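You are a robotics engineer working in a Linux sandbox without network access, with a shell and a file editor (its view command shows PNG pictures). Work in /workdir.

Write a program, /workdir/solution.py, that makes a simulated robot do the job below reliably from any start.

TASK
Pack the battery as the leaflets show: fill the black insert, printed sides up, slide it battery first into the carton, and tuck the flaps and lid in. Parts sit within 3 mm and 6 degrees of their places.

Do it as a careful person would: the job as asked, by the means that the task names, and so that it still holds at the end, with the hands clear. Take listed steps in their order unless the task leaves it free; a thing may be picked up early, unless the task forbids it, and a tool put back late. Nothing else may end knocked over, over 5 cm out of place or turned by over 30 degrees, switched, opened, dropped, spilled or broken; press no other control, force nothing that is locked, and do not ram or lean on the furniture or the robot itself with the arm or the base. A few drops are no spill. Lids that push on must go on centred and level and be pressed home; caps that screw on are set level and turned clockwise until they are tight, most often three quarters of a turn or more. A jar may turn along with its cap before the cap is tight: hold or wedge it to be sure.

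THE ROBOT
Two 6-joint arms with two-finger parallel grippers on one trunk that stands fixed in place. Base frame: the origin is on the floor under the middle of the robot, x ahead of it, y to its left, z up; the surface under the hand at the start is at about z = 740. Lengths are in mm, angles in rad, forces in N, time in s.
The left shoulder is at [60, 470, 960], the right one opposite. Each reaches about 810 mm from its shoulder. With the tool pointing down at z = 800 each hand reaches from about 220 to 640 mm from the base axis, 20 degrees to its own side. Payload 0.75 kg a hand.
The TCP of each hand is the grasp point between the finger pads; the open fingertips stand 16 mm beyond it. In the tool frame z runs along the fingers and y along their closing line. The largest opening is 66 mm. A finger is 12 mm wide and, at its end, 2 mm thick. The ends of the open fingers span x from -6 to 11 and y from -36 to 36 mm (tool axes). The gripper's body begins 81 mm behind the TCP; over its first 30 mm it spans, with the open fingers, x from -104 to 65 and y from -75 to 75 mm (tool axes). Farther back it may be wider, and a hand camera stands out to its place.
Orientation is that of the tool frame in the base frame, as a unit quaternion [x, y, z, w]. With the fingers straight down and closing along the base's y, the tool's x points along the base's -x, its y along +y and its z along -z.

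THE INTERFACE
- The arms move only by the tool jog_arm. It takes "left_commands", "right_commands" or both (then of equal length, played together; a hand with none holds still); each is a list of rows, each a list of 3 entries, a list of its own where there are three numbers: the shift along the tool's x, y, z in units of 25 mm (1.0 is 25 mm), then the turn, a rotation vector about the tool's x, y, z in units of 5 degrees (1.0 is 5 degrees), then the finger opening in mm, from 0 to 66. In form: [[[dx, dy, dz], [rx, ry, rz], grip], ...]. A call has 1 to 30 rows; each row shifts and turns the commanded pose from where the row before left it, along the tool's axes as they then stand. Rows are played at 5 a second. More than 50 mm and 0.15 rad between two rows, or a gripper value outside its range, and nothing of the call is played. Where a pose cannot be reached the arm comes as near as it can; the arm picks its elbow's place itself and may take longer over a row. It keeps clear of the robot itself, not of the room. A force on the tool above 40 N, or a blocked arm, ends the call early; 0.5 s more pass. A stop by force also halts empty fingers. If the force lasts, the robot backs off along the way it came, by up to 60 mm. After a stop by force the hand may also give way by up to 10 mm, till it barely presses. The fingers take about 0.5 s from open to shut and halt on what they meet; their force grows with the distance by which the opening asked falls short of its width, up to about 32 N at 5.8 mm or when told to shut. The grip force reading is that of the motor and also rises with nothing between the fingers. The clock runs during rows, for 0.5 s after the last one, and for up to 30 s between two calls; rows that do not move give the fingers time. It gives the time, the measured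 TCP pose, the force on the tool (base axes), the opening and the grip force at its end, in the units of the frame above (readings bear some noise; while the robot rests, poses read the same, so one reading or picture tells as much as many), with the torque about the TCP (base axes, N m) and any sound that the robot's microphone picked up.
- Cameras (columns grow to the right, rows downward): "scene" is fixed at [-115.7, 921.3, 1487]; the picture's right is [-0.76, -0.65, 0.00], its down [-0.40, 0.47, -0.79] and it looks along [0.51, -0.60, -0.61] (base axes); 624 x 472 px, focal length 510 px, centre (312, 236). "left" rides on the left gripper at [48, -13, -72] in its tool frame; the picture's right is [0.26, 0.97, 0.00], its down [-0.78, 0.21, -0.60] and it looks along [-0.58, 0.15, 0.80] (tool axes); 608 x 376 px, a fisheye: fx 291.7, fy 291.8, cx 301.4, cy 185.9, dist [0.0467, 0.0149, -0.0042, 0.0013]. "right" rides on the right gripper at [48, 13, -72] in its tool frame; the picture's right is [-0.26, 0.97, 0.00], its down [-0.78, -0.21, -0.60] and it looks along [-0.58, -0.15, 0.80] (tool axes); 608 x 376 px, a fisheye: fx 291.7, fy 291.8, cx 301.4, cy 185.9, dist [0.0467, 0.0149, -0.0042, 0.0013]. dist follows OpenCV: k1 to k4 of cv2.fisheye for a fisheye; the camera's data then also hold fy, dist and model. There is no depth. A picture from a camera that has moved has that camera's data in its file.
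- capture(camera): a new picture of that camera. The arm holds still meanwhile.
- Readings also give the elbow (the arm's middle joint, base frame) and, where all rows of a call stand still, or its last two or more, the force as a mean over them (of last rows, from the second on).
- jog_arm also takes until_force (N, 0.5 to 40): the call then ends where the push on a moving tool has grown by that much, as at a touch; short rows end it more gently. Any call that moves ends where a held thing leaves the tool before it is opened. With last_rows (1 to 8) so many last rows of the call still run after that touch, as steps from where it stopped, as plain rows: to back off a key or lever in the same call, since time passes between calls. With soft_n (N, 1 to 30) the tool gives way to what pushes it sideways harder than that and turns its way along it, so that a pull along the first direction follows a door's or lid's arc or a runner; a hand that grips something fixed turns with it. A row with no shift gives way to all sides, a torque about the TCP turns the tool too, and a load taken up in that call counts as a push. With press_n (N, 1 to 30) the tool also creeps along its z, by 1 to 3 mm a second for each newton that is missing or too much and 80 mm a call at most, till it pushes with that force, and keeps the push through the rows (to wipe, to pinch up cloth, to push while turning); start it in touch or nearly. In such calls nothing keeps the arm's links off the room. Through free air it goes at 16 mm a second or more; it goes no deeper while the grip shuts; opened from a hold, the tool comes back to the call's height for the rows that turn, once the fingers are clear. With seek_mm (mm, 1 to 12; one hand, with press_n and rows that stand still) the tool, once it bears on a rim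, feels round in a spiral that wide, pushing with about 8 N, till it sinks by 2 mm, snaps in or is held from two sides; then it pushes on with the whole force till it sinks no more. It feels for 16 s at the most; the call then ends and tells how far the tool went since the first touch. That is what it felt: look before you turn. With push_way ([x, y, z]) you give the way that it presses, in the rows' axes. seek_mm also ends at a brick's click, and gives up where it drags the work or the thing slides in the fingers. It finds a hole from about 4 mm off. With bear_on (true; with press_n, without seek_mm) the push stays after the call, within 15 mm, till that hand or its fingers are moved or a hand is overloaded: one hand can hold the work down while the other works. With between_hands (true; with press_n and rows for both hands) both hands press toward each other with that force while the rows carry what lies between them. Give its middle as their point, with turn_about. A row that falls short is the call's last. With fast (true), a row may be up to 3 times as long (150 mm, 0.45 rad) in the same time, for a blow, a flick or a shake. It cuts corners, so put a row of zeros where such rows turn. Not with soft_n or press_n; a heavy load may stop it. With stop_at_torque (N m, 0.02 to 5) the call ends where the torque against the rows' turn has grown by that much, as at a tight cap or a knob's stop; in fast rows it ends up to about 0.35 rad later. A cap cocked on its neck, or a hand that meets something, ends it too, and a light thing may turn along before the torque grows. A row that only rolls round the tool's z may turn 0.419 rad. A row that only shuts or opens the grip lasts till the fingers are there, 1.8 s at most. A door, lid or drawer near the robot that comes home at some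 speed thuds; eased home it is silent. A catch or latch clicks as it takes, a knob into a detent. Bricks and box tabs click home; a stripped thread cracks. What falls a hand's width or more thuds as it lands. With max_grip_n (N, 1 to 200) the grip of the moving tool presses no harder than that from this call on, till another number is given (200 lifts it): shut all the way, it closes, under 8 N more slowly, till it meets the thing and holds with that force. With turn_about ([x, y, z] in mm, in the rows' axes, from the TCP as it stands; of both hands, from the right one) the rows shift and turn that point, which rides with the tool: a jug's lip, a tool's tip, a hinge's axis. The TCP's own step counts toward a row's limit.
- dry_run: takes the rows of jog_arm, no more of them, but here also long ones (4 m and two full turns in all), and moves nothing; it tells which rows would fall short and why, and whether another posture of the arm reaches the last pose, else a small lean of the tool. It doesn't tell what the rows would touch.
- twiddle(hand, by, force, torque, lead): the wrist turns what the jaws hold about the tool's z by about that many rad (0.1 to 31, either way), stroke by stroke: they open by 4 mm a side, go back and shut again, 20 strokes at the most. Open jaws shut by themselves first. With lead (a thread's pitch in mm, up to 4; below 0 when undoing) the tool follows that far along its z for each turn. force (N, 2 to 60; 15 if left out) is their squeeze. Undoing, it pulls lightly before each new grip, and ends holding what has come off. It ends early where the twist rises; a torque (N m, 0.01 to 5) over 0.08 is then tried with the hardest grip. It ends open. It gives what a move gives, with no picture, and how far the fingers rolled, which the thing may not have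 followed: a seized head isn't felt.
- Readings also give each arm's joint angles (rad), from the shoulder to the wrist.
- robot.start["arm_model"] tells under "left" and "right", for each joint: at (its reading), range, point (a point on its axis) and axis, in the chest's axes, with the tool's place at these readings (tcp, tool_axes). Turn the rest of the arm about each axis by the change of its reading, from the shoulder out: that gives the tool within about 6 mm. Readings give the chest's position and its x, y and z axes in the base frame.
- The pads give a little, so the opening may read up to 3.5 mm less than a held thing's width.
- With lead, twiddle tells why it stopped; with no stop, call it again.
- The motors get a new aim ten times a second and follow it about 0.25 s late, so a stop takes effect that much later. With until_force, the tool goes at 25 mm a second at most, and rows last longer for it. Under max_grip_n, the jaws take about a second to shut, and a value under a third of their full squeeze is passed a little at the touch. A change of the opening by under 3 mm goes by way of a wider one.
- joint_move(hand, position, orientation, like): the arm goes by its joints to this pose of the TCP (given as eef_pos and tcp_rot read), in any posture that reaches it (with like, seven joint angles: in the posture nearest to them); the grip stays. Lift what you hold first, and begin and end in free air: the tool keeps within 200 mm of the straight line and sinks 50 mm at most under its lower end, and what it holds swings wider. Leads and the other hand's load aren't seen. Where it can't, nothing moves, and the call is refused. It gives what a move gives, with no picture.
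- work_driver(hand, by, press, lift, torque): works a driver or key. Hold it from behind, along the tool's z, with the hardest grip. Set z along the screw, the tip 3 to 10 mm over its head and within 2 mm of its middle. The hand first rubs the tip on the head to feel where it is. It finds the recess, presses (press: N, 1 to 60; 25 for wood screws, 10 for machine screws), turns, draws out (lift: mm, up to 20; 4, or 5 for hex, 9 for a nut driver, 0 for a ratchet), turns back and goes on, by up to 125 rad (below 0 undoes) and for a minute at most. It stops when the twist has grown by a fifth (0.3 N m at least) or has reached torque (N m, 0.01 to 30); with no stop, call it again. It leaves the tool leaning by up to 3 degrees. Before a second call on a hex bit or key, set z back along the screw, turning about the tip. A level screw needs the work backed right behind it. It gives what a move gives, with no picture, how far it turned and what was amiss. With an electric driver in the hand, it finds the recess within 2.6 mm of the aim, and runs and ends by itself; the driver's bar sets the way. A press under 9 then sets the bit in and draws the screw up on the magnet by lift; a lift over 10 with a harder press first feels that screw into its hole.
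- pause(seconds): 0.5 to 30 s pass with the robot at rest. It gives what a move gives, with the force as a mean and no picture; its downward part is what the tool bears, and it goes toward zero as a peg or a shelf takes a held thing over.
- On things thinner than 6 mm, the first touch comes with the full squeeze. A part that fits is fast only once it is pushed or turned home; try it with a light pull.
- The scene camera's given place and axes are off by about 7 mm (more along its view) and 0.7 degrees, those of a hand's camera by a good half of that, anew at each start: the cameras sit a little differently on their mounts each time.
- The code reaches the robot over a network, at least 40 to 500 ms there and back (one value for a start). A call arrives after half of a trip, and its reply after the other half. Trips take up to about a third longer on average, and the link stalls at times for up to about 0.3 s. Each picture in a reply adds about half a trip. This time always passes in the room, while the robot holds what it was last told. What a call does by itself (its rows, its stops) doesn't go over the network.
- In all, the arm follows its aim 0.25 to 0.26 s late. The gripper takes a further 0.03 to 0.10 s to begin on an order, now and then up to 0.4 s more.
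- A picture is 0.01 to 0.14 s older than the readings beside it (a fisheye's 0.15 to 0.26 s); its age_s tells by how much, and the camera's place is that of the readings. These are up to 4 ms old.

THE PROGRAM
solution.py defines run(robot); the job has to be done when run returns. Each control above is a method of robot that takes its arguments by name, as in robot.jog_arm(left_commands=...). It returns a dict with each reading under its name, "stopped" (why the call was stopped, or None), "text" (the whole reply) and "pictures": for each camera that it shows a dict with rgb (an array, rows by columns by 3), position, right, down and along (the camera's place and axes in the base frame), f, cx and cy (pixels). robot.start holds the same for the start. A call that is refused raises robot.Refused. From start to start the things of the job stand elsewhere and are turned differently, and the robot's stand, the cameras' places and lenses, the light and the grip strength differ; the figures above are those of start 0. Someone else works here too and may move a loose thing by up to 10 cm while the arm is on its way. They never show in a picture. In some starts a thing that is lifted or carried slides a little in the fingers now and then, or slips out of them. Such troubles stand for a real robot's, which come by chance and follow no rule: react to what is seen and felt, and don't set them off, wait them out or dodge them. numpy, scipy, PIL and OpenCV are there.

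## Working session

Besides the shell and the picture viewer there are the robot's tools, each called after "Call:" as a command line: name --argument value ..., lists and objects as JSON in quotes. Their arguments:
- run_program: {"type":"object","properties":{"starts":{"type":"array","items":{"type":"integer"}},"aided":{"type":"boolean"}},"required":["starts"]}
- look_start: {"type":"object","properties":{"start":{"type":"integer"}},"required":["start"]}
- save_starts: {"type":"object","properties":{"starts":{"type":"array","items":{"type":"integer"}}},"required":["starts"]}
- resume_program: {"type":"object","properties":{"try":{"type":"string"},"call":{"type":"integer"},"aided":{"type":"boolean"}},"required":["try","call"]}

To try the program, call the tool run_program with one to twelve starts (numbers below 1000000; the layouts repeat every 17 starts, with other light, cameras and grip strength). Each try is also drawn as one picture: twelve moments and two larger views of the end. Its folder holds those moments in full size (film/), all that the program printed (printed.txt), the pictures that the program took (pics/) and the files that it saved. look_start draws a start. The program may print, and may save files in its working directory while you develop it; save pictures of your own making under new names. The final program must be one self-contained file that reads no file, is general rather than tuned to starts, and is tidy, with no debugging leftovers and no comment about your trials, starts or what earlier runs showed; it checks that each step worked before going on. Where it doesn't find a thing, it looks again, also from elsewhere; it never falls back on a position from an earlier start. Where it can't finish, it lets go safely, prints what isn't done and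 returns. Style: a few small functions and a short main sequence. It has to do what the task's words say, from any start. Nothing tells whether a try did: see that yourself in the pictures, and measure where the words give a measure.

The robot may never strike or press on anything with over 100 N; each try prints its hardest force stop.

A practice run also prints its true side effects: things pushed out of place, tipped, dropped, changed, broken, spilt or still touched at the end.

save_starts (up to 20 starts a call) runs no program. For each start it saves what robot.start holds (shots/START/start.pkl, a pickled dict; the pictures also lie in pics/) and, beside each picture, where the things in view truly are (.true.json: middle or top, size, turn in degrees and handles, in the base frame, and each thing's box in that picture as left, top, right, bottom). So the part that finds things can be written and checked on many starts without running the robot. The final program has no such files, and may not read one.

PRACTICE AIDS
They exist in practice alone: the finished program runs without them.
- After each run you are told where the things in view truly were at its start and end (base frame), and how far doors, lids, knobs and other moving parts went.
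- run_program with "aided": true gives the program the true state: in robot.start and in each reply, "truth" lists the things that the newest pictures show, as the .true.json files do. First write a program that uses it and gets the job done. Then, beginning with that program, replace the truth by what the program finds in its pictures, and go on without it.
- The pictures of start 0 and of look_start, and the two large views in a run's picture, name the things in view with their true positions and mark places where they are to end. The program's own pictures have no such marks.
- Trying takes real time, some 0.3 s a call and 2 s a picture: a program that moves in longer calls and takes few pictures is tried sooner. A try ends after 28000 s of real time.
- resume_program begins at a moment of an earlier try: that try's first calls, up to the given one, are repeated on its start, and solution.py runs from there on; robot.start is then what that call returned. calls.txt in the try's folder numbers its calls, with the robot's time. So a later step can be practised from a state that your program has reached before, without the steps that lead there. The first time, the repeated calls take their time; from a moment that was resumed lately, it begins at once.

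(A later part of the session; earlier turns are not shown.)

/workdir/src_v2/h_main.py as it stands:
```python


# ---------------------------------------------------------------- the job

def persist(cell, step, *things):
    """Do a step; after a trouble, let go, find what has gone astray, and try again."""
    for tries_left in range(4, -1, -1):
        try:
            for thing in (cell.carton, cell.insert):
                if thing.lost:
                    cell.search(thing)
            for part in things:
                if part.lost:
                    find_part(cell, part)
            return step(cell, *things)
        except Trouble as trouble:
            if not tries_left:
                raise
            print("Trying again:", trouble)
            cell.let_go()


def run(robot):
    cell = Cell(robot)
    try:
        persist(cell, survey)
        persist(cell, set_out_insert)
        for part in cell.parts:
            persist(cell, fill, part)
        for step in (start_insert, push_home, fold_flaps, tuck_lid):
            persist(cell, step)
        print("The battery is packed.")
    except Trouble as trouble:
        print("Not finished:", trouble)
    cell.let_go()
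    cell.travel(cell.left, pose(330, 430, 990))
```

```bash
cd /workdir; cat src/e_grips.py src/f_cell.py
```

```text
# ---------------------------------------------------------------- choosing an arm and a grip

TABLE, PEDESTALS, FIXTURE = 740, 760.5, 770.5       # the heights at which things lie
PLATFORM = 188, 844                                 # the front and top of the robot's own stand, with a margin
LEAFLETS = 72, .36                                  # how near behind the rest's middle they may stand, and their slope
HAND = np.array([(x, y * side, z) for side in (1, -1) for x, y, z in (
    (-21, 75, 81), (28, 75, 81), (-65, 30, 70), (-45, 30, 70), (60, 25, 97), (118, 25, 111), (-21, 65, 41))])
FINGERTIP = np.array([(-4.8, 0, -.5), (4.8, 0, .3), (-4.8, 1.6, -.7), (4.8, 1.6, .3),
                      (-6.3, 4.6, 7), (7.2, 2.5, 7), (-8.2, 8.8, 16.5), (10.6, 3.2, 16.5)])
AT_EASE = 15                                        # the most that easy reach counts for
Grip = namedtuple("Grip", "hand awkwardness width opening force")


def grips(middle, pitches, shifts, width, openings, force, awkwardness=0):
    """Grips across the y of a pose, with the hand turned round, set off along the thing, leaning or less open."""
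    return [Grip(middle @ pose(yaw=turn) @ pose(shift, 0, 4.8 * abs(np.sin(np.radians(pitch))), pitch=pitch),
                 awkwardness + abs(pitch - 6) * (.25 if pitch >= 0 else .4) + .2 * abs(shift) + (shift < 0) + 3 * (opening < openings[0]),
                 width, opening, force) for turn in (0, 180) for shift in shifts for pitch in pitches for opening in openings]


LEANS = (-20, -10, 0, 10, 20, 27, 33, 38)
GRIPS = {STRIP: grips(pose(z=-1.2), LEANS, (0, 12, -12), 26, (40, 32), 10) + grips(pose(z=-1.2, yaw=90), LEANS, (0,), 48, (62, 54), 10, 12),
         BOOKLET: grips(pose(z=-1, yaw=90), LEANS, (0, 12, 24, -24), 56, (66, 61), 10),
         BATTERY: grips(pose(z=-.5), LEANS[1:5], (0, 20, -20), 37, (51,), 15),
         INSERT: grips(pose(12.3, 0, 9.2, yaw=90), LEANS[:5], (0, 10, -10), 16.6, (26,), 200)}
FULL_GRIPS = grips(pose(12.3, 0, 9.2, yaw=90), (0, 5, 10), (0,), 16.6, (26,), 200)
CONTENTS = [(STRIP, pose(10, 30, 20.5), pose(50, 17.5, 4.2)), (STRIP, pose(10, -30, 20.5), pose(50, -17.5, 4.2)),
            (BOOKLET, pose(100, 0, 20.5), pose(50, 0, 7.2)), (BATTERY, pose(-90, 0, 20.5), pose(-40.2, 0, 7.1))]


def fingertips(width, opening):
    """The points that the fingertips pass between two widths."""
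    return np.vstack([(FINGERTIP + [0, gap / 2, 0]) * [1, side, 1] for gap in np.linspace(width, opening, 4) for side in (1, -1)])


def ease(arm, hand, rest):
    """How well an arm reaches a pose and the air over it; at -inf it doesn't."""
    x, _, z = apply(hand, HAND).T
    behind = apply(inv(rest.pose) @ hand, HAND)[:, 1]
    room = np.min([np.maximum(x - PLATFORM[0], z - PLATFORM[1]), z - PEDESTALS - 8,
                   LEAFLETS[0] + LEAFLETS[1] * (z - TABLE) - behind + 5])
    slack = arm.slack(hand, up(hand, 35)) if room > 0 else 0
    return min(100 * slack, 8 + room, AT_EASE) if slack > .015 else -np.inf


def apart(a, b, gap):
    """Whether the outlines of two things leave a gap."""
    def box(thing):
        return thing.pose[:2, 3].tolist(), (thing.shape.size[:2] + float(gap)).tolist(), heading(thing.pose)
    return cv2.rotatedRectangleIntersection(box(a), box(b))[0] == cv2.INTERSECT_NONE


# ---------------------------------------------------------------- finding, picking and placing

LOOKOUTS = (390, 430), (480, 220), (320, 200), (300, -30), (450, 0), (300, 400), (470, 480), (380, 110)
VANTAGES = [pose(x, y, 940, pitch=32, yaw=90) for x in range(260, 560, 20) for y in range(-100, 560, 20)]
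IN_HAND = np.diag([2.5, .4, 1.2, 1, 3, .5]) ** 2
IN_POCKET = np.diag([3, 3, .05, 3, 3, 3]) ** 2
SEATED = 2.4, 2.4, 3, 3, 3, 5


class Cell:
    """The two arms and what is known of the things around them."""

    def __init__(self, robot):
        self.robot = robot
        self.left, self.right = Arm(robot, "left"), Arm(robot, "right")
        self.belief = Belief([self.left, self.right])
        self.carton = Thing(CARTON, pose(390, 430, FIXTURE))
        self.insert = Thing(INSERT, pose(300, 80, TABLE))
        self.rest = Thing(REST, pose(470, 100, TABLE))
        self.parts = []
        self.right.jump(pose(330, -430, 990))
        self.left.jump(pose(390, 430, 960, pitch=32, yaw=90))

    def look(self, arm):
        """Take a picture; open, empty fingers in it also tell where the camera sits on the hand."""
        view = View(arm, self.robot.capture(camera=arm.side)["pictures"][arm.side])
        unsure = arm.camera_doubt[2, 2] ** .5
        if arm.load is None and arm.width > 30 and unsure > .12:
            twist, known = view.descend(inv(arm.camera), finger_edges(arm.width), arm.camera_doubt, 2 + 6 * unsure, np.zeros(6))
            if view.agreement(inv(arm.camera) @ motion(twist), finger_edges(arm.width)) > .7:
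                arm.camera, arm.camera_doubt = inv(motion(twist)) @ arm.camera, inv(inv(arm.camera_doubt) + known)
        for hull in finger_hulls(arm.width):
            view.hide(inv(arm.camera), hull)
        self.belief.age(arm)
        return view

    def place(self, part):
        return self.insert.pose @ part.seat if part.seated else part.pose

    def on_insert(self, place, margin=0):
        return INSERT.top((inv(self.insert.pose) @ place)[None, :3, 3], margin)[0] > 0

    def clearance(self, points, *but):
        """How high points stand over the table and over the things on it."""
        gaps = [points[:, 2] - TABLE]
        for thing in (self.rest, self.insert, *self.parts):
            if thing in self.belief.members and not thing.lost and thing not in but:
                local = apply(inv(self.place(thing)), points)
                gaps.append(local[:, 2] - thing.shape.top(local))
        return np.min(gaps, axis=0)

    def edges(self, thing, place, marks=False):
        """The edges, or only the marks, that a thing shows at a place."""
        edges = thing.shape.marks if marks else thing.shape.on_black if self.on_insert(place) else thing.shape.edges
        if thing is not self.insert:
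            return edges
        return edges[CARTON.top(apply(inv(self.carton.pose) @ place, edges[:, :3])) < 0]

    def track(self, view, thing, reach=5, start=np.zeros(6)):
        """Correct a thing's pose from a picture; tells whether the thing shows near where it was."""
        fit, twist, known = view.align(inv(view.pose) @ thing.pose, self.edges(thing, thing.pose),
                                       thing.doubt + self.belief.spread(view.arm, thing.pose), reach, 65, start)
        return fit > .55 and self.belief.take_in(view, thing, twist, known, fit > .8)

    def detect(self, view, thing):
        """Where a thing may lie in a picture, best first: how well it fits, how much of it shows, and its pose."""
        found, shape = [], thing.shape
        for place in [thing.pose] + view.candidates(shape, np.r_[view.pose[:2, 3], thing.pose[2, 3]], 170 + shape.size.max() / 2):
            T = inv(view.pose) @ place
            if len(self.edges(thing, place, True)):
                fit, twist, _ = view.align(T, self.edges(thing, place), thing.doubt + self.belief.spread(view.arm, place),
                                           shape.size.max() / 14, 45)
                found.append(((fit + view.agreement(T @ motion(twist), self.edges(thing, place, True), 20)) / 2,
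                              view.share(T @ motion(twist), shape), place @ motion(twist * (thing.doubt.diagonal() > 1))))
        return sorted(found, key=lambda entry: -entry[0])

    def adopt(self, view, thing, place):
        """Take a thing to be at a new place; a stray one that nearly lies flat on something is taken to do so."""
        flat = pose(*place[:3, 3], yaw=heading(place))
        gaps = self.clearance(apply(flat, grid(2, 1 / 5).reshape(-1, 3) * thing.shape.size), thing, *self.parts)
        if thing.lost and place[2, 2] > .998 and abs(gaps.min()) < 4 and gaps[12] < gaps.min() + 1:
            place, thing.doubt = up(flat, -gaps.min()), LEVEL
        thing.pose = place
        self.belief.forget(thing, thing.doubt)
        return self.track(view, thing, 12) and self.track(view, thing)

    def spot(self, view, thing, reach=8):
        """Track a thing, if need be from where a search of the picture finds it nearby."""
        if self.track(view, thing, reach):
            return True
        if view.share(inv(view.pose) @ thing.pose, thing.shape) > .3:
            for fit, _, place in self.detect(view, thing):
                off = between(thing.pose, place)
                if fit > .83 and norm(off[:3]) < 45 and norm(off[3:]) < 20 and self.track(view, thing, 8, off):
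                    return self.track(view, thing)
        return False

    def sight(self, view, thing, reach=8):
        """Correct the pose of a thing that must be in view, near where it was."""
        if not self.spot(view, thing, reach):
            thing.lose()
            raise Trouble("the %s is not where it was" % thing.shape.name)

    def search(self, thing, wanted=lambda place: True):
        """Look for a thing from above: where it was, where something like it shows, and all over; gives the last view."""
        arm, shape, was = self.left, thing.shape, thing.pose
        hints = [was] + [pose(x, y, was[2, 3], yaw=90) for x, y in sorted(LOOKOUTS, key=lambda spot: norm(spot - was[:2, 3]))]
        spots = [spot for spot in VANTAGES if arm.slack(spot) > .1]
        for turn in range(14):
            view = self.look(arm)
            for other in (self.carton, self.insert, self.rest):
                if other is not thing and other in self.belief.members and not other.lost:
                    self.spot(view, other, 10)
            found = [entry for entry in self.detect(view, thing) if entry[0] > .73 and wanted(entry[2])]
            for fit, share, place in sorted(found, key=lambda entry: norm((entry[2] - was)[:3, 3]) / 300 - entry[0]):
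                if fit > .84 - .006 * turn and share > .8 and self.adopt(view, thing, place):
                    thing.lost = False
                    return view
                if turn % 3 != 2:
                    hints.insert(0, place)
                    break
            hint = hints.pop(0) if hints else was
            best = max(spots, key=lambda spot: view.share(inv(spot @ arm.camera) @ hint, shape, 20) - norm((spot - hint)[:3, 3]) / 500)
            spots = [spot for spot in spots if norm((spot - best)[:3, 3]) > 30]
            self.travel(arm, best)
        raise Trouble("the %s was not found" % shape.name)

    def calibrate(self, arm):
        """Let an arm that has seen nothing yet look at the insert from two places."""
        spots = [pose(*self.insert.pose[:3, 3] + [0, -30, height], pitch=pitch, yaw=yaw)
                 for height, pitch, yaw in ((180, 32, -90), (110, 20, -50), (110, 32, -90), (140, 38, -110))]
        for spot in [spot for spot in spots if arm.slack(spot) > .05][:2]:
            self.travel(arm, spot)
            self.sight(self.look(arm), self.insert, 10)
        arm.calibrated = True

    def travel(self, arm, target, height=800):
        """Go to a pose through free air; the other arm makes room, and the hand turns where nothing is near."""
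        other = self.right if arm is self.left else self.left
        if other.pose[2, 3] < 980:
            other.move(up(other.pose, max(0, 830 - other.pose[2, 3])), pose(330, 430 * SIDE[other.side], 990))
        start, turns = arm.pose, abs(arm.solve(target)[5] - arm.q[5]) > .6
        if arm.load:
            start[0, 3] += max(0, PLATFORM[0] + 4 - apply(start @ arm.hold, arm.load.shape.corners)[:, 0].min())
        way = [up(T, max(0, (810 if turns else height) - T[2, 3])) for T in (start, target)]
        if turns:
            way[1:1] = [pose(np.clip(T[0, 3], 325, max(325, self.rest.pose[0, 3] - 45)) - T[0, 3]) @ T for T in way]
        arm.move(start, *way, target, step=4 if arm.load is self.insert and self.parts[0].seated else 25)

    def choose(self, ways, *places):
        """The merit of the best way to hold a thing at all these places, the arm, and the grip."""
        best = -np.inf, None, None
        for grip in sorted(ways, key=lambda way: way.awkwardness):
            for arm, cost in ((self.left, grip.awkwardness), (self.right, grip.awkwardness + 4)):
                if AT_EASE - cost > best[0]:
                    merit = min(ease(arm, place @ grip.hand, self.rest) for place in places) - cost
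                    best = max(best, (merit, arm, grip), key=lambda option: option[0])
        return best

    def fit_in(self, thing, grip):
        """A grip raised till the fingertips just bear on what is around the thing; that and earlier tries count against it."""
        raised = max(0, -1.2 - self.clearance(apply(thing.pose @ grip.hand, fingertips(grip.width + 3, grip.opening))).min())
        tries = sum(norm(between(grip.hand, hand)) < 14 for hand in thing.grips_tried)
        return grip._replace(hand=up(grip.hand, raised), awkwardness=grip.awkwardness + 6 * raised + 4 * tries)

    def grasp(self, thing, ways, goal):
        """Grip a thing so that it can be brought to its goal; gives the arm."""
        for height in (70, 25) if thing.doubt is LEVEL else (70, 60, 25):
            if height > 50:
                merit, arm, grip = self.choose([self.fit_in(thing, way) for way in ways], thing.pose, goal)
            if merit == -np.inf:
                raise Trouble("the %s is out of reach" % thing.shape.name)
            if not arm.calibrated:
                self.calibrate(arm)
            arm.grip = 66
            self.travel(arm, up(thing.pose @ grip.hand, height), 800 if height > 50 else 0)
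            view = self.look(arm)
            if thing.seat is not None and self.on_insert(thing.pose, 30):
                self.track(view, self.insert)
            self.sight(view, thing, height / 6)
        thing.grips_tried.append(grip.hand)
        hand, arm.grip = thing.pose @ self.fit_in(thing, grip).hand, grip.opening
        arm.move(hand @ pose(z=12), hand @ pose(z=4), step=8)
        arm.settle(hand @ pose(z=4), .6)
        arm.move(hand, step=2, free=False)
        arm.fingers(grip.width - 6, grip.force, rows=6)
        arm.load, arm.hold = thing, inv(arm.pose) @ thing.pose
        arm.hold[1, 3] = inv(grip.hand)[1, 3]
        if thing.doubt is LEVEL:
            thing.home = thing.pose
        return arm

    def pick(self, thing, ways, goal):
        arm = self.grasp(thing, ways, goal)
        arm.move(up(arm.pose, 14), step=8)
        self.check_hold(arm)
        return arm

    def check_hold(self, arm):
        """See how the hand holds its load; gives the view, with the load left out."""
        view, shape = self.look(arm), arm.load.shape
        if abs(arm.width - arm.grip - 4.5) > 3.5:
            raise Trouble("the %s is not held" % shape.name)
        slopes = np.array([between(arm.hold, motion(step) @ arm.hold) * 100 for step in np.eye(6) / 100]).T
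        edges = self.edges(arm.load, arm.pose @ arm.hold) if shape is INSERT else shape.on_black
        fit, twist, _ = view.align(inv(arm.camera) @ arm.hold, edges, slopes @ IN_HAND @ slopes.T, 5, 36)
        if fit < .65:
            raise Trouble("the %s has turned in the fingers" % shape.name)
        arm.hold = arm.hold @ motion(twist)
        view.hide(inv(arm.camera) @ arm.hold, shape.corners)
        return view

    def release_pose(self, arm, place):
        """The hand's pose for letting go of its load at a place, with the fingertips clear of what is there."""
        hand, but = place @ inv(arm.hold), self.parts if arm.load is self.insert else []
        return up(hand, max(.3, 1 - self.clearance(apply(hand, fingertips(arm.width, arm.width + 5)), arm.load, *but).min()))

    def release(self, arm, place):
        arm.fingers(arm.width + 5)
        arm.load.pose, arm.load.doubt = place, LEVEL
        self.belief.forget(arm.load, LEVEL)
        arm.load = None
        arm.move(up(arm.pose, 25), step=8)
        arm.fingers(66)

    def put_down(self, arm, place):
        """Set the load down at a free place."""
        self.travel(arm, up(place, 10) @ inv(arm.hold), 790)
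        with suppress(Trouble):
            self.check_hold(arm)
        arm.move(self.release_pose(arm, place), step=4, free=False)
        self.release(arm, place)

    def let_go(self):
        """Put back what a hand still holds, note where a fallen thing may lie, and draw the hands back."""
        for arm in (self.left, self.right):
            thing = arm.load
            if thing and arm.holds():
                with suppress(Trouble):
                    self.put_down(arm, thing.home)
            if arm.load:
                place, arm.load = arm.pose @ arm.hold, None
                thing.pose = place if depth(self.carton, place) > 0 else pose(*place[:2, 3], TABLE + 8, yaw=heading(place))
                arm.fingers(arm.width + 5)
            if thing:
                thing.lose()
            if arm.pose[2, 3] < 870:
                with suppress(Trouble):
                    arm.move(arm.pose @ pose(z=20), free=False)
                arm.jump(up(arm.pose, 880 - arm.pose[2, 3]))
                arm.fingers(66)
```

```bash
cd /workdir; cat src/g_job.py src/h_main.py
```

```text
# ---------------------------------------------------------------- filling the insert

def survey(cell):
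    """Find the carton, the insert, the parts rest and the parts on it."""
    cell.search(cell.carton)
    cell.search(cell.insert)
    cell.search(cell.rest, lambda place: heading(place) < 0)
    cell.parts = [Thing(shape, cell.rest.pose @ stand, seat) for shape, stand, seat in CONTENTS]
    for part in cell.parts:
        find_part(cell, part)


def find_part(cell, part):
    twins = [other for other in cell.parts if other is not part and other.shape is part.shape and not other.lost]
    view = cell.search(part, lambda place: all(norm((place - cell.place(twin))[:2, 3]) > 7 for twin in twins))
    part.seated = cell.on_insert(part.pose) and lies_in_pocket(cell, view, part)


def lies_in_pocket(cell, view, part):
    cell.track(view, cell.insert)
    fit, twist, _ = view.align(inv(view.pose) @ cell.insert.pose @ part.seat, part.shape.on_black, IN_POCKET, 5, 36)
    return fit > .7 and (abs(twist) < SEATED).all()


def find_strays(cell):
    """Find what has fallen or been moved; a booklet that may cover a stray strip pack goes back on the rest."""
    *strips, booklet, battery = cell.parts
    if cell.insert.lost:
        cell.search(cell.insert)
        for part in cell.parts:
            if part.seated and depth(cell.carton, cell.insert.pose) < 0:
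                part.pose = cell.place(part)
                part.lose()
    for part in (battery, booklet):
        if part.lost:
            find_part(cell, part)
    if booklet.seated:
        for strip in strips:
            strip.lost, strip.seated = False, True
    elif cell.on_insert(booklet.pose, 20) and not all(strip.seated for strip in strips):
        stand = cell.rest.pose @ CONTENTS[2][1]
        cell.put_down(cell.pick(booklet, GRIPS[BOOKLET], stand), stand)
    for strip in strips:
        if strip.lost:
            find_part(cell, strip)


def set_out_insert(cell, parts):
    """Bring the insert to where the pockets of these parts are within easy reach, unless it lies well."""
    def merit(place):
        return (sum(cell.choose(GRIPS[part.shape], part.pose, place @ part.seat)[0] for part in parts)
                + cell.choose(FULL_GRIPS, place, entry(cell.carton, 0), entry(cell.carton, 87))[0])

    insert = cell.insert
    places = [cell.rest.pose @ pose(along, -aside) for along in range(-150, 101, 50) for aside in (120, 150, 190)]
    places = [pose(*place[:2, 3], TABLE, yaw=heading(place)) for place in places if apart(Thing(INSERT, place), cell.carton, 80)
              and all(apart(Thing(INSERT, place), part, 5) for part in parts if not cell.on_insert(part.pose))]
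    best = max(places, key=lambda place: merit(place) + cell.choose(GRIPS[INSERT], insert.pose, place)[0], default=insert.home)
    if merit(insert.pose) < merit(best) - 8 or abs(heading(insert.pose) + 90) > 30 or insert.doubt is not LEVEL:
        arm = cell.pick(insert, GRIPS[INSERT], best)
        cell.put_down(arm, best)
        cell.sight(cell.look(arm), insert)


def fill(cell, part):
    """Put a part into its pocket."""
    insert = cell.insert
    arm = cell.pick(part, GRIPS[part.shape], insert.pose @ part.seat)
    for height in (25, 8):
        cell.travel(arm, up(cell.release_pose(arm, insert.pose @ part.seat), height), 780 if height > 10 else 0)
        cell.sight(cell.check_hold(arm), insert)
    hand = cell.release_pose(arm, insert.pose @ part.seat)
    if part.shape is BATTERY:
        arm.settle(up(hand, 8))
    arm.move(hand, step=5)
    arm.settle(hand)
    cell.release(arm, insert.pose @ part.seat)
    part.seated = lies_in_pocket(cell, cell.look(arm), part)
    if not part.seated:
        part.lose()
        raise Trouble("the %s does not lie in its pocket" % part.shape.name)


# ---------------------------------------------------------------- loading the carton

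def mouth(carton):
    """The frame of the carton's mouth: on its lower edge, with y into the carton."""
    return carton.pose @ pose(0, 99, 0, yaw=180)


def entry(carton, deep, lift=2.6):
    """The insert's pose when its battery end is so deep in the carton."""
    return mouth(carton) @ pose(0, deep - 93.5, lift, yaw=-90)


def depth(carton, place):
    """How deep the battery end of an insert is in the carton's mouth; below zero it is outside."""
    aside, deep, height = apply(inv(mouth(carton)) @ place, [-93.5, 0, 0])
    return deep if abs(aside) < 20 and height > -6 else -99


def fingertip(x, y, z, pitch=20):
    """The pose of the shut hand, its camera toward the carton, with the leading corner of its tip at a point."""
    return pose(x, y, z, pitch=pitch, yaw=-90) @ pose(4.8)


def sight_carton(cell, hand):
    """Look at the carton's mouth from a hand pose in the mouth's frame."""
    cell.travel(cell.left, mouth(cell.carton) @ hand, 805)
    view = cell.look(cell.left)
    cell.sight(view, cell.carton, 12)
    return view


def slide_in(cell, arm, goal, lift):
    """Slide the held insert to a depth; where it catches, draw back and try higher and lower."""
    for higher in (0, 1.5, -1.3, 2.7):
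        if higher:
            arm.move(entry(cell.carton, reached - 6, lift + higher) @ inv(arm.hold), step=4, free=False)
        arm.move(entry(cell.carton, goal, lift + higher) @ inv(arm.hold), step=4, free=False)
        reached = depth(cell.carton, arm.pose @ arm.hold)
        if reached > goal - 5:
            return
    arm.move(entry(cell.carton, -25) @ inv(arm.hold), step=4, free=False)
    raise Trouble("the insert catches in the carton's mouth")


def bring_to_mouth(cell):
    """Carry the full insert by its middle rib and line it up before the carton; gives the arm."""
    for hand in (pose(0, 20, 100, pitch=25, yaw=-90), pose(20, 0, 50, pitch=10, yaw=-90)):
        sight_carton(cell, hand)
    arm = cell.pick(cell.insert, FULL_GRIPS, entry(cell.carton, 87))
    cell.travel(arm, entry(cell.carton, -45, 6) @ inv(arm.hold), 785)
    for goal, lift in ((-12, 4), (-3, 2.6), (-3, 2.6)):
        cell.track(cell.check_hold(arm), cell.carton)
        arm.move(entry(cell.carton, goal, lift) @ inv(arm.hold), step=4)
    arm.settle(entry(cell.carton, -3) @ inv(arm.hold), .8)
    return arm


def start_insert(cell):
    """Slide the insert so far into the carton that it lies there by itself."""
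    reached = depth(cell.carton, cell.insert.pose)
    if reached > 75:
        return
    if reached > 0:
        arm = cell.grasp(cell.insert, FULL_GRIPS, entry(cell.carton, 87))
        arm.move(entry(cell.carton, reached) @ inv(arm.hold), step=3, free=False)
        cell.track(cell.check_hold(arm), cell.carton)
    else:
        arm = bring_to_mouth(cell)
    for goal, lift in ((9, 2.6), (45, 2.4), (88, 2.2)):
        if goal > reached:
            slide_in(cell, arm, goal, lift)
    cell.release(arm, entry(cell.carton, 88, 1))


def load_carton(cell):
    """Put in the parts that are not yet in their pockets, and start the insert into the carton."""
    find_strays(cell)
    loose = [part for part in cell.parts if not part.seated]
    if loose:
        set_out_insert(cell, loose)
    for part in loose:
        fill(cell, part)
    start_insert(cell)


def push_home(cell):
    """Push the insert in with the shut fingertips, in strokes that rise, so that they lift it where it catches."""
    arm, at = cell.left, mouth(cell.carton)
    arm.grip = 0
    cell.travel(arm, at @ fingertip(0, -115, 6, 15), 810)
    for _ in range(4):
        reached = (inv(at) @ arm.pose @ pose(-4.8))[1, 3]
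        if reached > 1.5:
            break
        stops = np.linspace(reached, 10, 2 + int((10 - reached) / 30))
        arm.move(*[at @ fingertip(0, y, z, np.interp(y, [-110, -15], [15, 35])) for start, end in zip(stops, stops[1:])
                   for y, z in ((start - 3, 6), (end, 10))], step=6, free=False)
    else:
        raise Trouble("the insert does not go all the way in")
    arm.move(at @ fingertip(0, -15, 9, 35), at @ fingertip(0, -25, 40))


# ---------------------------------------------------------------- shutting the carton

def open_flaps(cell):
    """The sides whose flaps still stand out over the mat."""
    cell.left.grip = 0
    view = sight_carton(cell, fingertip(0, -28, 40))
    beside = np.array([[(side * (54 + out / 4), -out, z) for out in (8, 10, 12) for z in (9, 11, 13)] for side in (1, -1)])
    green = np.median(tones(view.colours(mouth(cell.carton), beside))[..., 1], axis=1)
    return [side for side, tone in zip((1, -1), green) if tone < .9]


def fold_flaps(cell):
    """Sweep each side flap round into the mouth."""
    arm = cell.left
    arm.grip = 0
    for side in (1, -1):
        sight_carton(cell, fingertip(side * 72, -8, 35))
        at = mouth(cell.carton)
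        arm.move(at @ fingertip(side * 72, -8, 8), step=6)
        arm.move(*[at @ fingertip(side * x, y, 8) for x, y in ((58, -9), (50, -8), (44, -5), (43, 0), (43, 3))], step=5, free=False)
        arm.move(at @ fingertip(side * 36, -20, 10), at @ fingertip(side * 30, -20, 35), step=8)
    if open_flaps(cell):
        raise Trouble("a side flap still stands open")


def white_band(cell):
    """From where to where along the carton the white lid and its tongue show from above."""
    cell.left.grip = 0
    view = sight_carton(cell, fingertip(0, -28, 40))
    ys = np.arange(-24, 16, .25)
    points = np.array([[(x, y, 19) for x in range(8, 44, 3)] for y in ys])
    white = np.median(view.colours(mouth(cell.carton), points).min(2), axis=1)
    band = ys[white > .6 * white.max()]
    return band.min(), band.max()


def tuck_lid(cell):
    """Bend the tongue over with one leaning finger, then raise the lid from below and press it shut."""
    arm, finger = cell.left, pose(roll=38) @ pose(0, 29, 0)
    arm.grip = 58
    sight_carton(cell, pose(0, -40, 35) @ finger)
    at = mouth(cell.carton)
    arm.move(at @ pose(0, -40, -8) @ finger, step=8)
    for stroke in (((-26, -7), (-25, 0), (-23, 7), (-19, 13), (-14, 15), (-11, 13), (-9, 11)),
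                   ((-27, 14), (-27, -5)),
                   ((-14, -4), (-13, 1), (-11.5, 5), (-9.5, 7.5), (-7.5, 9), (-5, 10), (7, 10))):
        arm.move(*[at @ pose(0, y, z) @ finger for y, z in stroke], step=4, free=False)
    arm.move(at @ pose(0, -18, 10) @ finger, at @ pose(0, -22, 35) @ finger, step=8)
    outer, inner = white_band(cell)
    if outer < -8 or inner > 2.5:
        raise Trouble("the lid is not tucked in")
# ---------------------------------------------------------------- the job

def persist(cell, step, tries):
    """Do a step; after a trouble, let go and try again."""
    for tries_left in reversed(range(tries)):
        try:
            if cell.carton.lost:
                cell.search(cell.carton)
            return step(cell)
        except (Trouble, cell.robot.Refused) as trouble:
            cell.let_go()
            if not tries_left:
                raise Trouble("%s (%s)" % (step.__name__.replace("_", " "), trouble))
            print("Trying again:", trouble)


def run(robot):
    cell = Cell(robot)
    try:
        for step, tries in ((survey, 2), (load_carton, 10), (push_home, 3), (fold_flaps, 4), (tuck_lid, 5)):
            persist(cell, step, tries)
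        cell.travel(cell.left, pose(330, 430, 990))
        print("The battery is packed.")
    except (Trouble, robot.Refused) as trouble:
        print("Not done:", trouble)
```

```bash
cd /workdir; ls runs | tail -30; cat notes.py hp.py trh.py sf.py; cat dev/dbg.py; cat build.py
```

```text
027_start0
028_start0
029_start1
029_start2
029_start3
029_start4
029_start5
029_start6
030_start2
030_start3
030_start4
030_start5
031_start10
031_start11
031_start13
031_start14
031_start15
031_start16
031_start3
031_start7
031_start8
031_start9
032_start10
032_start11
032_start13
032_start14
032_start15
032_start3
032_start4
032_start8
import sys,pickle
a,b=(int(sys.argv[2]),int(sys.argv[3])) if len(sys.argv)>3 else (0,1e9)
for t,r in pickle.load(open('runs/%s/log.pkl'%sys.argv[1],'rb')):
    if t=='note' and a<=r['call']<=b: print('#%d'%r['call'],' '.join(r['text'].split()))
# hand path in the mouth frame: hp.py run from to [finger offset]
from st import *
run=sys.argv[1];L=pickle.load(open('runs/%s/log.pkl'%run,'rb'));off=float(sys.argv[4]) if len(sys.argv)>4 else 0
np.set_printoptions(precision=1)
for t,r in L:
    if t=='pic': p=r
    if t=='fit' and r['shape']=='carton' and r['ok']: M=p['hand']@p['camera']@r['T']@pose(0,99,0,yaw=180);o=p['offsets']
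    if t=='follow' and int(sys.argv[2])<=r['call']<=int(sys.argv[3]):
        f=lambda q:(inv(M)@links(r['side'],q+o)[-1]@pose(0,-off,0))[:3,3]
        print(r['call'],r['n'],'target',f(r['path'][-1]),'reached',f(r['q']))
# true poses of the job's things whenever they change: trh.py run from to
import sys,pickle
last={}
for t,r in pickle.load(open('runs/%s/log.pkl'%sys.argv[1],'rb')):
    if t=='pic' and r['truth'] and int(sys.argv[2])<=r['call']<=int(sys.argv[3]):
        for x in r['truth']:
            if x['name'] in ('pocket insert','adhesive strip pack','warranty booklet','replacement battery'):
                k=(x['name'],tuple(x['centre']),x.get('tilt'))
                if k not in last: last[k]=1;print(r['call'],x['name'].split()[1],x['centre'],x.get('yaw'),'tilt',x.get('tilt'),x.get('foot_top_z'))
# sf.py run:call ... : pictures with the last fit of each shape
from off import *
import sys
SH={s.name:s for s in (INSERT,REST,STRIP,BOOKLET,BATTERY,CARTON)};ims=[];s=1
for a in sys.argv[1:]:
    if ':' not in a: s=float(a);continue
    run,n=a.split(':');run=run.replace('_','_start');n=int(n);L=pickle.load(open('runs/%s/log.pkl'%run,'rb'))
    r=[r for t,r in L if t=='pic' and r['call']<=n][-1];n=r['call']
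    arm=Arm(Rb,r['side']);arm.camera=r['camera'];v=View(arm,r['picture'])
    for h in finger_hulls(r['width']): v.hide(inv(arm.camera),h)
    im=cv2.resize((255*(r['picture']['rgb']/255.)**.7).astype(np.uint8),None,fx=s,fy=s,interpolation=cv2.INTER_CUBIC)
    for f in {f['shape']:f for t,f in L if t=='fit' and f['call']==n}.values(): draw(v,f['T'],SH[f['shape']].edges,im,s)
    cv2.putText(im,'%s #%d'%(run,n),(3,14),0,.5,(255,255,0));ims.append(im)
save(tile(ims,max(1,int(2/s+.3))))


# ================= development hooks
import pickle as _pickle, time as _time
np.set_printoptions(precision=2, suppress=True, linewidth=200)
LOG = []
def log(tag, **k): LOG.append((tag, k))
def dump(): _pickle.dump(LOG, open('log.pkl', 'wb'))
_follow = Arm.follow
def _f(self, path, *a, **k):
    q0 = self.q; trim = self.trim.copy()
    try: _follow(self, path, *a, **k)
    finally: log('follow', side=self.side, q0=q0, path=np.array(path)[-3:], n=len(path), aim=self.aim, q=self.q, trim=trim, free=(a[0] if a else k.get('free', True)), load=self.load is not None, call=CALLS[0])
Arm.follow = _f
CALLS = [0]; TRUTH = {}; LAST = {}
class Spy:
    def __init__(s, robot):
        s.r = robot; s.start = robot.start; s.Refused = robot.Refused; s.take(robot.start)
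    def take(s, r):
        seen = {}
        for t in r.get('truth') or []: seen.setdefault(t['name'], []).append(t)
        TRUTH.update(seen); LAST['r'] = r
    def __getattr__(s, name):
        def call(**k):
            CALLS[0] += 1
            r = getattr(s.r, name)(**k); s.take(r)
            if name != 'capture':
                extra = [l for l in r['text'].split('\n') if 'reach' in l or not any(l.startswith(w) for w in ('time', 'left', 'right', 'chest', 'stop'))]
                if extra or r['stopped']: note(name, (r['stopped'] or '')[:75], extra)
                log('call', name=name, call=CALLS[0], text=r['text'])
            return r
        return call
def snap(arm, tag=''):
    r = arm.robot.capture(camera=arm.side)
    log('pic', what=tag, side=arm.side, picture=r['pictures'][arm.side], q=arm.q, width=arm.width, truth=r.get('truth'), call=CALLS[0], offsets=arm.offsets)


import base64 as _b64, zlib as _zl, io as _io
RESUME = None
class _P(_pickle.Pickler):
    def persistent_id(s, o):
        if isinstance(o, Spy): return 'robot'
        if isinstance(o, Shape): return 'S' + o.name
        if o is LEVEL or o is ASTRAY: return 'CLEVEL' if o is LEVEL else 'CASTRAY'
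        if isinstance(o, type) and o.__name__ in ('Cell', 'Arm', 'Thing', 'Belief', 'Job'): return 'C' + o.__name__
def checkpoint(tag, *state):
    f = _io.BytesIO(); _P(f).dump(state); log('check', name=tag, call=CALLS[0], blob=_b64.b64encode(_zl.compress(f.getvalue())).decode()); print('checkpoint', tag, CALLS[0])
def restore(robot):
    class U(_pickle.Unpickler):
        def persistent_load(s, i):
            return robot if i == 'robot' else globals()[i[1:]] if i[0] == 'C' else [v for v in globals().values() if isinstance(v, Shape) and v.name == i[1:]][0]
    CALLS[0] = RESUME[0]
    return U(_io.BytesIO(_zl.decompress(_b64.b64decode(RESUME[1])))).load()
def guarded(f):
    def run(robot):
        try: f(Spy(robot))
        finally: dump()
    return run
_look = Cell.look
def _l(self, arm, *a, **k):
    v = _look(self, arm, *a, **k)
    log('pic', what=TAG[0], side=arm.side, picture=v.lens, q=arm.q, width=arm.width, truth=LAST['r'].get('truth'), call=CALLS[0], offsets=arm.offsets, camera=arm.camera, hand=arm.pose)
    return v
Cell.look = _l; TAG = ['']
def angles():
    T = LAST['r'].get('truth') or []
    f = lambda n: ' '.join('%.0f' % t['now'] for t in sorted([t for t in T if t['name'] == n], key=lambda t: t['pivot'][0]))
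    return 'flaps %s lid %s tongue %s' % (f('dust flap'), f('carton lid'), f('tuck tongue'))

NAMES = {'insert': 'pocket insert', 'parts rest': 'parts rest', 'strip pack': 'adhesive strip pack', 'booklet': 'warranty booklet', 'battery': 'replacement battery', 'carton': 'open battery carton'}
NOTES = []
def note(*a):
    s = ' '.join(str(v) for v in a); log('note', text=s, call=CALLS[0])
    if VERBOSE: print('#%d' % CALLS[0], s)
VERBOSE = False
def eul(T): return np.r_[T[:3, 3], Rotation.from_matrix(T[:3, :3]).as_euler('xyz', degrees=True)]
_align = View.align
def _a(self, T, edges, *a):
    r = _align(self, T, edges, *a); LAST['T'] = T @ motion(r[1])
    *_, way, shows = self.feel_edges(LAST['T'], edges, 2); LAST['fit'] = (r[1], r[0], (shows & (abs(way) < 1.3)).sum(), shows.sum()); return r
View.align = _a
_track = Cell.track
def _t(self, view, thing, *a, **k):
    ok = _track(self, view, thing, *a, **k); f = LAST['fit']
    if f[3] > 20: note('track', view.arm.side[0], thing.shape.name, ok, '%.2f %d/%d' % f[1:], f[0])
    log('fit', call=CALLS[0], shape=thing.shape.name, T=LAST['T'], ok=ok)
    return ok
Cell.track = _t
_hold = Cell.check_hold
def _h(self, arm):
    try: return _hold(self, arm)
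    finally:
        f = LAST['fit']; log('fit', call=CALLS[0], shape=arm.load.shape.name, T=LAST['T'], ok=True)
        note('hold', arm.load.shape.name, 'w %.1f' % arm.width, '%.2f %d/%d' % f[1:], f[0], 'hand', eul(inv(arm.hold)))
Cell.check_hold = _h
_grasp = Cell.grasp
def _gr(self, thing, *a):
    TAG[0] = thing.shape.name[:3]; arm = _grasp(self, thing, *a)
    note('GRASP', arm.side, thing.shape.name, 'level' if thing.doubt is LEVEL else 'astray', eul(thing.pose), 'grip', eul(thing.grips_tried[-1]), 'got', eul(inv(arm.hold))[:3]); return arm
Cell.grasp = _gr
_adopt = Cell.adopt
def _ad(self, view, thing, place):
    r = _adopt(self, view, thing, place)
    if thing.lost: note('ADOPT', thing.shape.name, r, eul(place), '->', eul(thing.pose), 'level' if thing.doubt is LEVEL else 'astray')
    return r
Cell.adopt = _ad
_letgo = Cell.let_go
def _lg(self):
    _letgo(self); N['trouble'] = N.get('trouble', 0) + 1; checkpoint_quiet('trouble%d' % N['trouble'], self)
Cell.let_go = _lg; N = {}
_fill = fill
def fill(cell, part): checkpoint_quiet('fill%d' % cell.parts.index(part), cell); _fill(cell, part)
_start = start_insert
def start_insert(cell): checkpoint_quiet('start_insert', cell); _start(cell)
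_settle = Arm.settle
def _s(self, target, *a, **k):
    n = CALLS[0]; _settle(self, target, *a, **k); note('settle', CALLS[0] - n, (self.pose - target)[:3, 3], between(target, self.pose)[3:])
Arm.settle = _s
_fingers = Arm.fingers
def _g(self, *a, **k):
    p = self.pose; _fingers(self, *a, **k); note('fingers', a, 'w %.1f' % self.width, (self.pose - p)[:3, 3], 'F', LAST['r'].get(self.side + '_grasp_force'))
Arm.fingers = _g
_persist = persist
def persist(cell, step, tries):
    TAG[0] = step.__name__[:5]; checkpoint_quiet(step.__name__, cell)
    return _persist(cell, step, tries)
def checkpoint_quiet(tag, *state):
    f = _io.BytesIO(); _P(f).dump(state); log('check', name=tag, call=CALLS[0], blob=_b64.b64encode(_zl.compress(f.getvalue())).decode())
_misfit = lies_in_pocket
def lies_in_pocket(cell, view, part):
    r = _misfit(cell, view, part); note('misfit', part.shape.name, r, LAST['fit'][0], '%.2f %d/%d' % LAST['fit'][1:]); log('fit', call=CALLS[0], shape=part.shape.name, T=LAST['T'], ok=r); return r
_band = white_band
def white_band(cell):
    r = _band(cell); note('band', r); return r
_slide = slide_in
def slide_in(cell, arm, depth, lift):
    n = CALLS[0]; _slide(cell, arm, depth, lift); note('slide', depth, CALLS[0] - n, eul(inv(entry(cell.carton, depth, lift)) @ arm.pose @ arm.hold))
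_print = print
def print(*a): _print('#%d' % CALLS[0], ' '.join(map(str, a)).replace('the arm was stopped: stopped in ', '').replace('; the commanded pose is now the measured one', '')); note('PRINT', *a)
# build.py main.py [run checkpoint]  -> solution.py with hooks;  build.py final -> clean program
import sys,glob,pickle
s=''.join(open(f).read() for f in sorted(glob.glob('src/*.py')))
if sys.argv[1]!='final':
    s+=open('dev/dbg.py').read()
    if len(sys.argv)>2:
        c=[r for t,r in pickle.load(open('runs/%s/log.pkl'%sys.argv[2],'rb')) if t=='check' and r['name']==sys.argv[3]][-1]
        s+='RESUME = (%d, "%s")\n'%(c['call'],c['blob']);print('resume at call',c['call'])
    s+=open('dev/'+sys.argv[1]).read()
open('solution.py','w').write(s.rstrip()+'\n');compile(s,'solution.py','exec')
```

```bash
cd /workdir; python3 notes.py 032_start3 170 230; python3 trh.py 032_start3 185 220 | cut -c1-220
```

```text
#170 track l insert True 1.00 228/228 [-0.11 -0.1 -0.22 0.12 0.08 0.05]
#170 misfit battery True [ 0.59 0.23 0. -0.53 -1.63 -0.12] 0.82 80/95
#172 track l carton True 0.96 173/177 [ 0.4 2.31 -0.71 -0.01 -0. 0.49]
#174 track l carton True 0.97 145/147 [-0.58 -0.17 -0.44 -0.1 0.06 0.04]
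#177 track l insert True 1.00 177/177 [-1.38 -0.79 0.51 0.04 -0.16 -0. ]
#179 track l insert True 1.00 148/148 [-0.44 0.65 -0.07 0.04 -0.19 -0.1 ]
#187 settle 7 [ 1.54 -0.69 2.38] [ 0.3 0.28 -0.08]
#189 fingers (10.600000000000001, 200) w 15.9 [0.36 0.13 0.04] F 33.2
#189 GRASP left insert level [285.36 -14.77 739.56 0.22 -0.11 -78.25] grip [ 12.3 0. 9.62 0. 5. -90. ] got [12.23 0.37 11.57]
#191 hold insert w 15.9 1.00 91/91 [-0. -0.07 0.56 0.14 -0.3 -0.06] hand [ 12.29 0.48 10.95 0.04 4.97 -89.89]
#194 hold insert w 15.9 0.97 89/90 [ 0. -0.27 -0.11 0.32 -0.04 0.06] hand [ 12.3 0.8 11.04 -0.01 4.65 -89.95]
#196 hold insert w 15.9 0.94 86/91 [ 0.01 -0.12 -0.07 0.08 0.01 0.09] hand [ 12.29 0.92 11.11 0. 4.57 -90.04]
#198 hold insert w 15.9 0.79 76/91 [ 0.05 -0.06 0.01 0.07 0.03 0.06] hand [ 12.23 0.98 11.11 0.03 4.5 -90.1 ]
#199 settle 0 [ 0.12 0.46 -0.03] [-0.13 0.01 -0.19]
#202 slide 9 3 [ 1.69 -0.99 1.22 -0.06 -0.18 -0.11]
#203 slide 45 1 [ 0.4 0.39 0.35 0.04 0.06 -0.14]
#204 slide 88 1 [ 1.89 -0.35 -0.33 -0.19 -0.1 -0.05]
#205 fingers (20.9,) w 21.0 [ 0.37 -0.59 0.06] F 0.0
#207 fingers (66,) w 65.9 [0.26 1.1 0.41] F 0.1
#214 track l carton True 0.58 38/52 [-7.37 -2.34 0.17 0.01 0. -0.15]
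#219 track l carton False 0.34 53/115 [ -5.03 -12.87 -0.11 -0. -0.02 -6.53]
#222 fingers (66,) w 66.3 [ 0.01 -0.37 0.47] F 0.1
#222 PRINT Trying again: the carton is not where it was
#223 track l insert False 0.19 16/65 [18.92 4.16 0.21 0.02 -0.05 12.17]
#223 track l parts rest False 0.40 26/26 [ 0.56 -6.81 -0.21 -0.03 0.02 -0.38]
#226 track l insert False 0.18 18/94 [-15.58 -3.64 -0.29 -0.03 0.03 0.08]
#226 track l carton True 0.79 239/304 [-0. 0. 0.01 0.01 0.02 -0. ]
#226 track l carton True 0.79 239/304 [ 0. -0. -0. -0. -0. 0.]
#226 ADOPT carton True [ 311.93 367.01 779.56 -4.47 -0.2 -179.37] -> [ 311.93 367.01 779.57 -4.46 -0.19 -179.37] astray
#229 track l carton True 0.85 82/93 [-0.22 -0.77 1.93 -0.82 0.62 0.09]
191 insert [284.0, -14.0, 760.0] -79.0 tilt 0 [753.0, 767.0]
191 battery [276.0, 25.0, 763.0] -79.0 tilt 0 [760.0, 765.0]
191 booklet [294.0, -62.0, 762.0] -79.0 tilt 0 [760.0, 763.0]
191 strip [276.0, -67.0, 758.0] -79.0 tilt 0 [757.0, 759.0]
191 strip [311.0, -61.0, 758.0] -78.0 tilt 0 [757.0, 759.0]
194 insert [320.0, 101.0, 784.0] -90.0 tilt 0 [777.0, 792.0]
194 battery [321.0, 141.0, 787.0] -90.0 tilt 0 [784.0, 789.0]
194 booklet [321.0, 52.0, 786.0] -90.0 tilt 0 [785.0, 788.0]
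194 strip [302.0, 52.0, 783.0] -90.0 tilt 0 [782.0, 784.0]
194 strip [338.0, 51.0, 783.0] -89.0 tilt 0 [782.0, 784.0]
196 insert [321.0, 136.0, 782.0] -90.0 tilt 0 [775.0, 789.0]
196 battery [322.0, 176.0, 784.0] -91.0 tilt 0 [782.0, 787.0]
196 booklet [322.0, 87.0, 784.0] -90.0 tilt 0 [782.0, 786.0]
196 strip [303.0, 86.0, 781.0] -90.0 tilt 0 [779.0, 782.0]
196 strip [339.0, 85.0, 780.0] -90.0 tilt 0 [779.0, 782.0]
198 insert [320.0, 145.0, 781.0] -90.0 tilt 1 [773.0, 789.0]
198 battery [320.0, 185.0, 783.0] -90.0 tilt 1 [780.0, 786.0]
198 booklet [320.0, 96.0, 783.0] -90.0 tilt 1 [781.0, 785.0]
198 strip [301.0, 95.0, 780.0] -90.0 tilt 1 [778.0, 781.0]
198 strip [337.0, 94.0, 779.0] -89.0 tilt 1 [778.0, 780.0]
214 insert [321.0, 345.0, 786.0] -90.0 tilt 5 [770.0, 801.0]
214 battery [321.0, 384.0, 792.0] -90.0 tilt 5 [786.0, 798.0]
214 booklet [321.0, 295.0, 783.0] -90.0 tilt 5 [779.0, 787.0]
214 strip [303.0, 295.0, 779.0] -90.0 tilt 5 [776.0, 782.0]
214 strip [339.0, 295.0, 779.0] -88.0 tilt 5 [776.0, 782.0]
```

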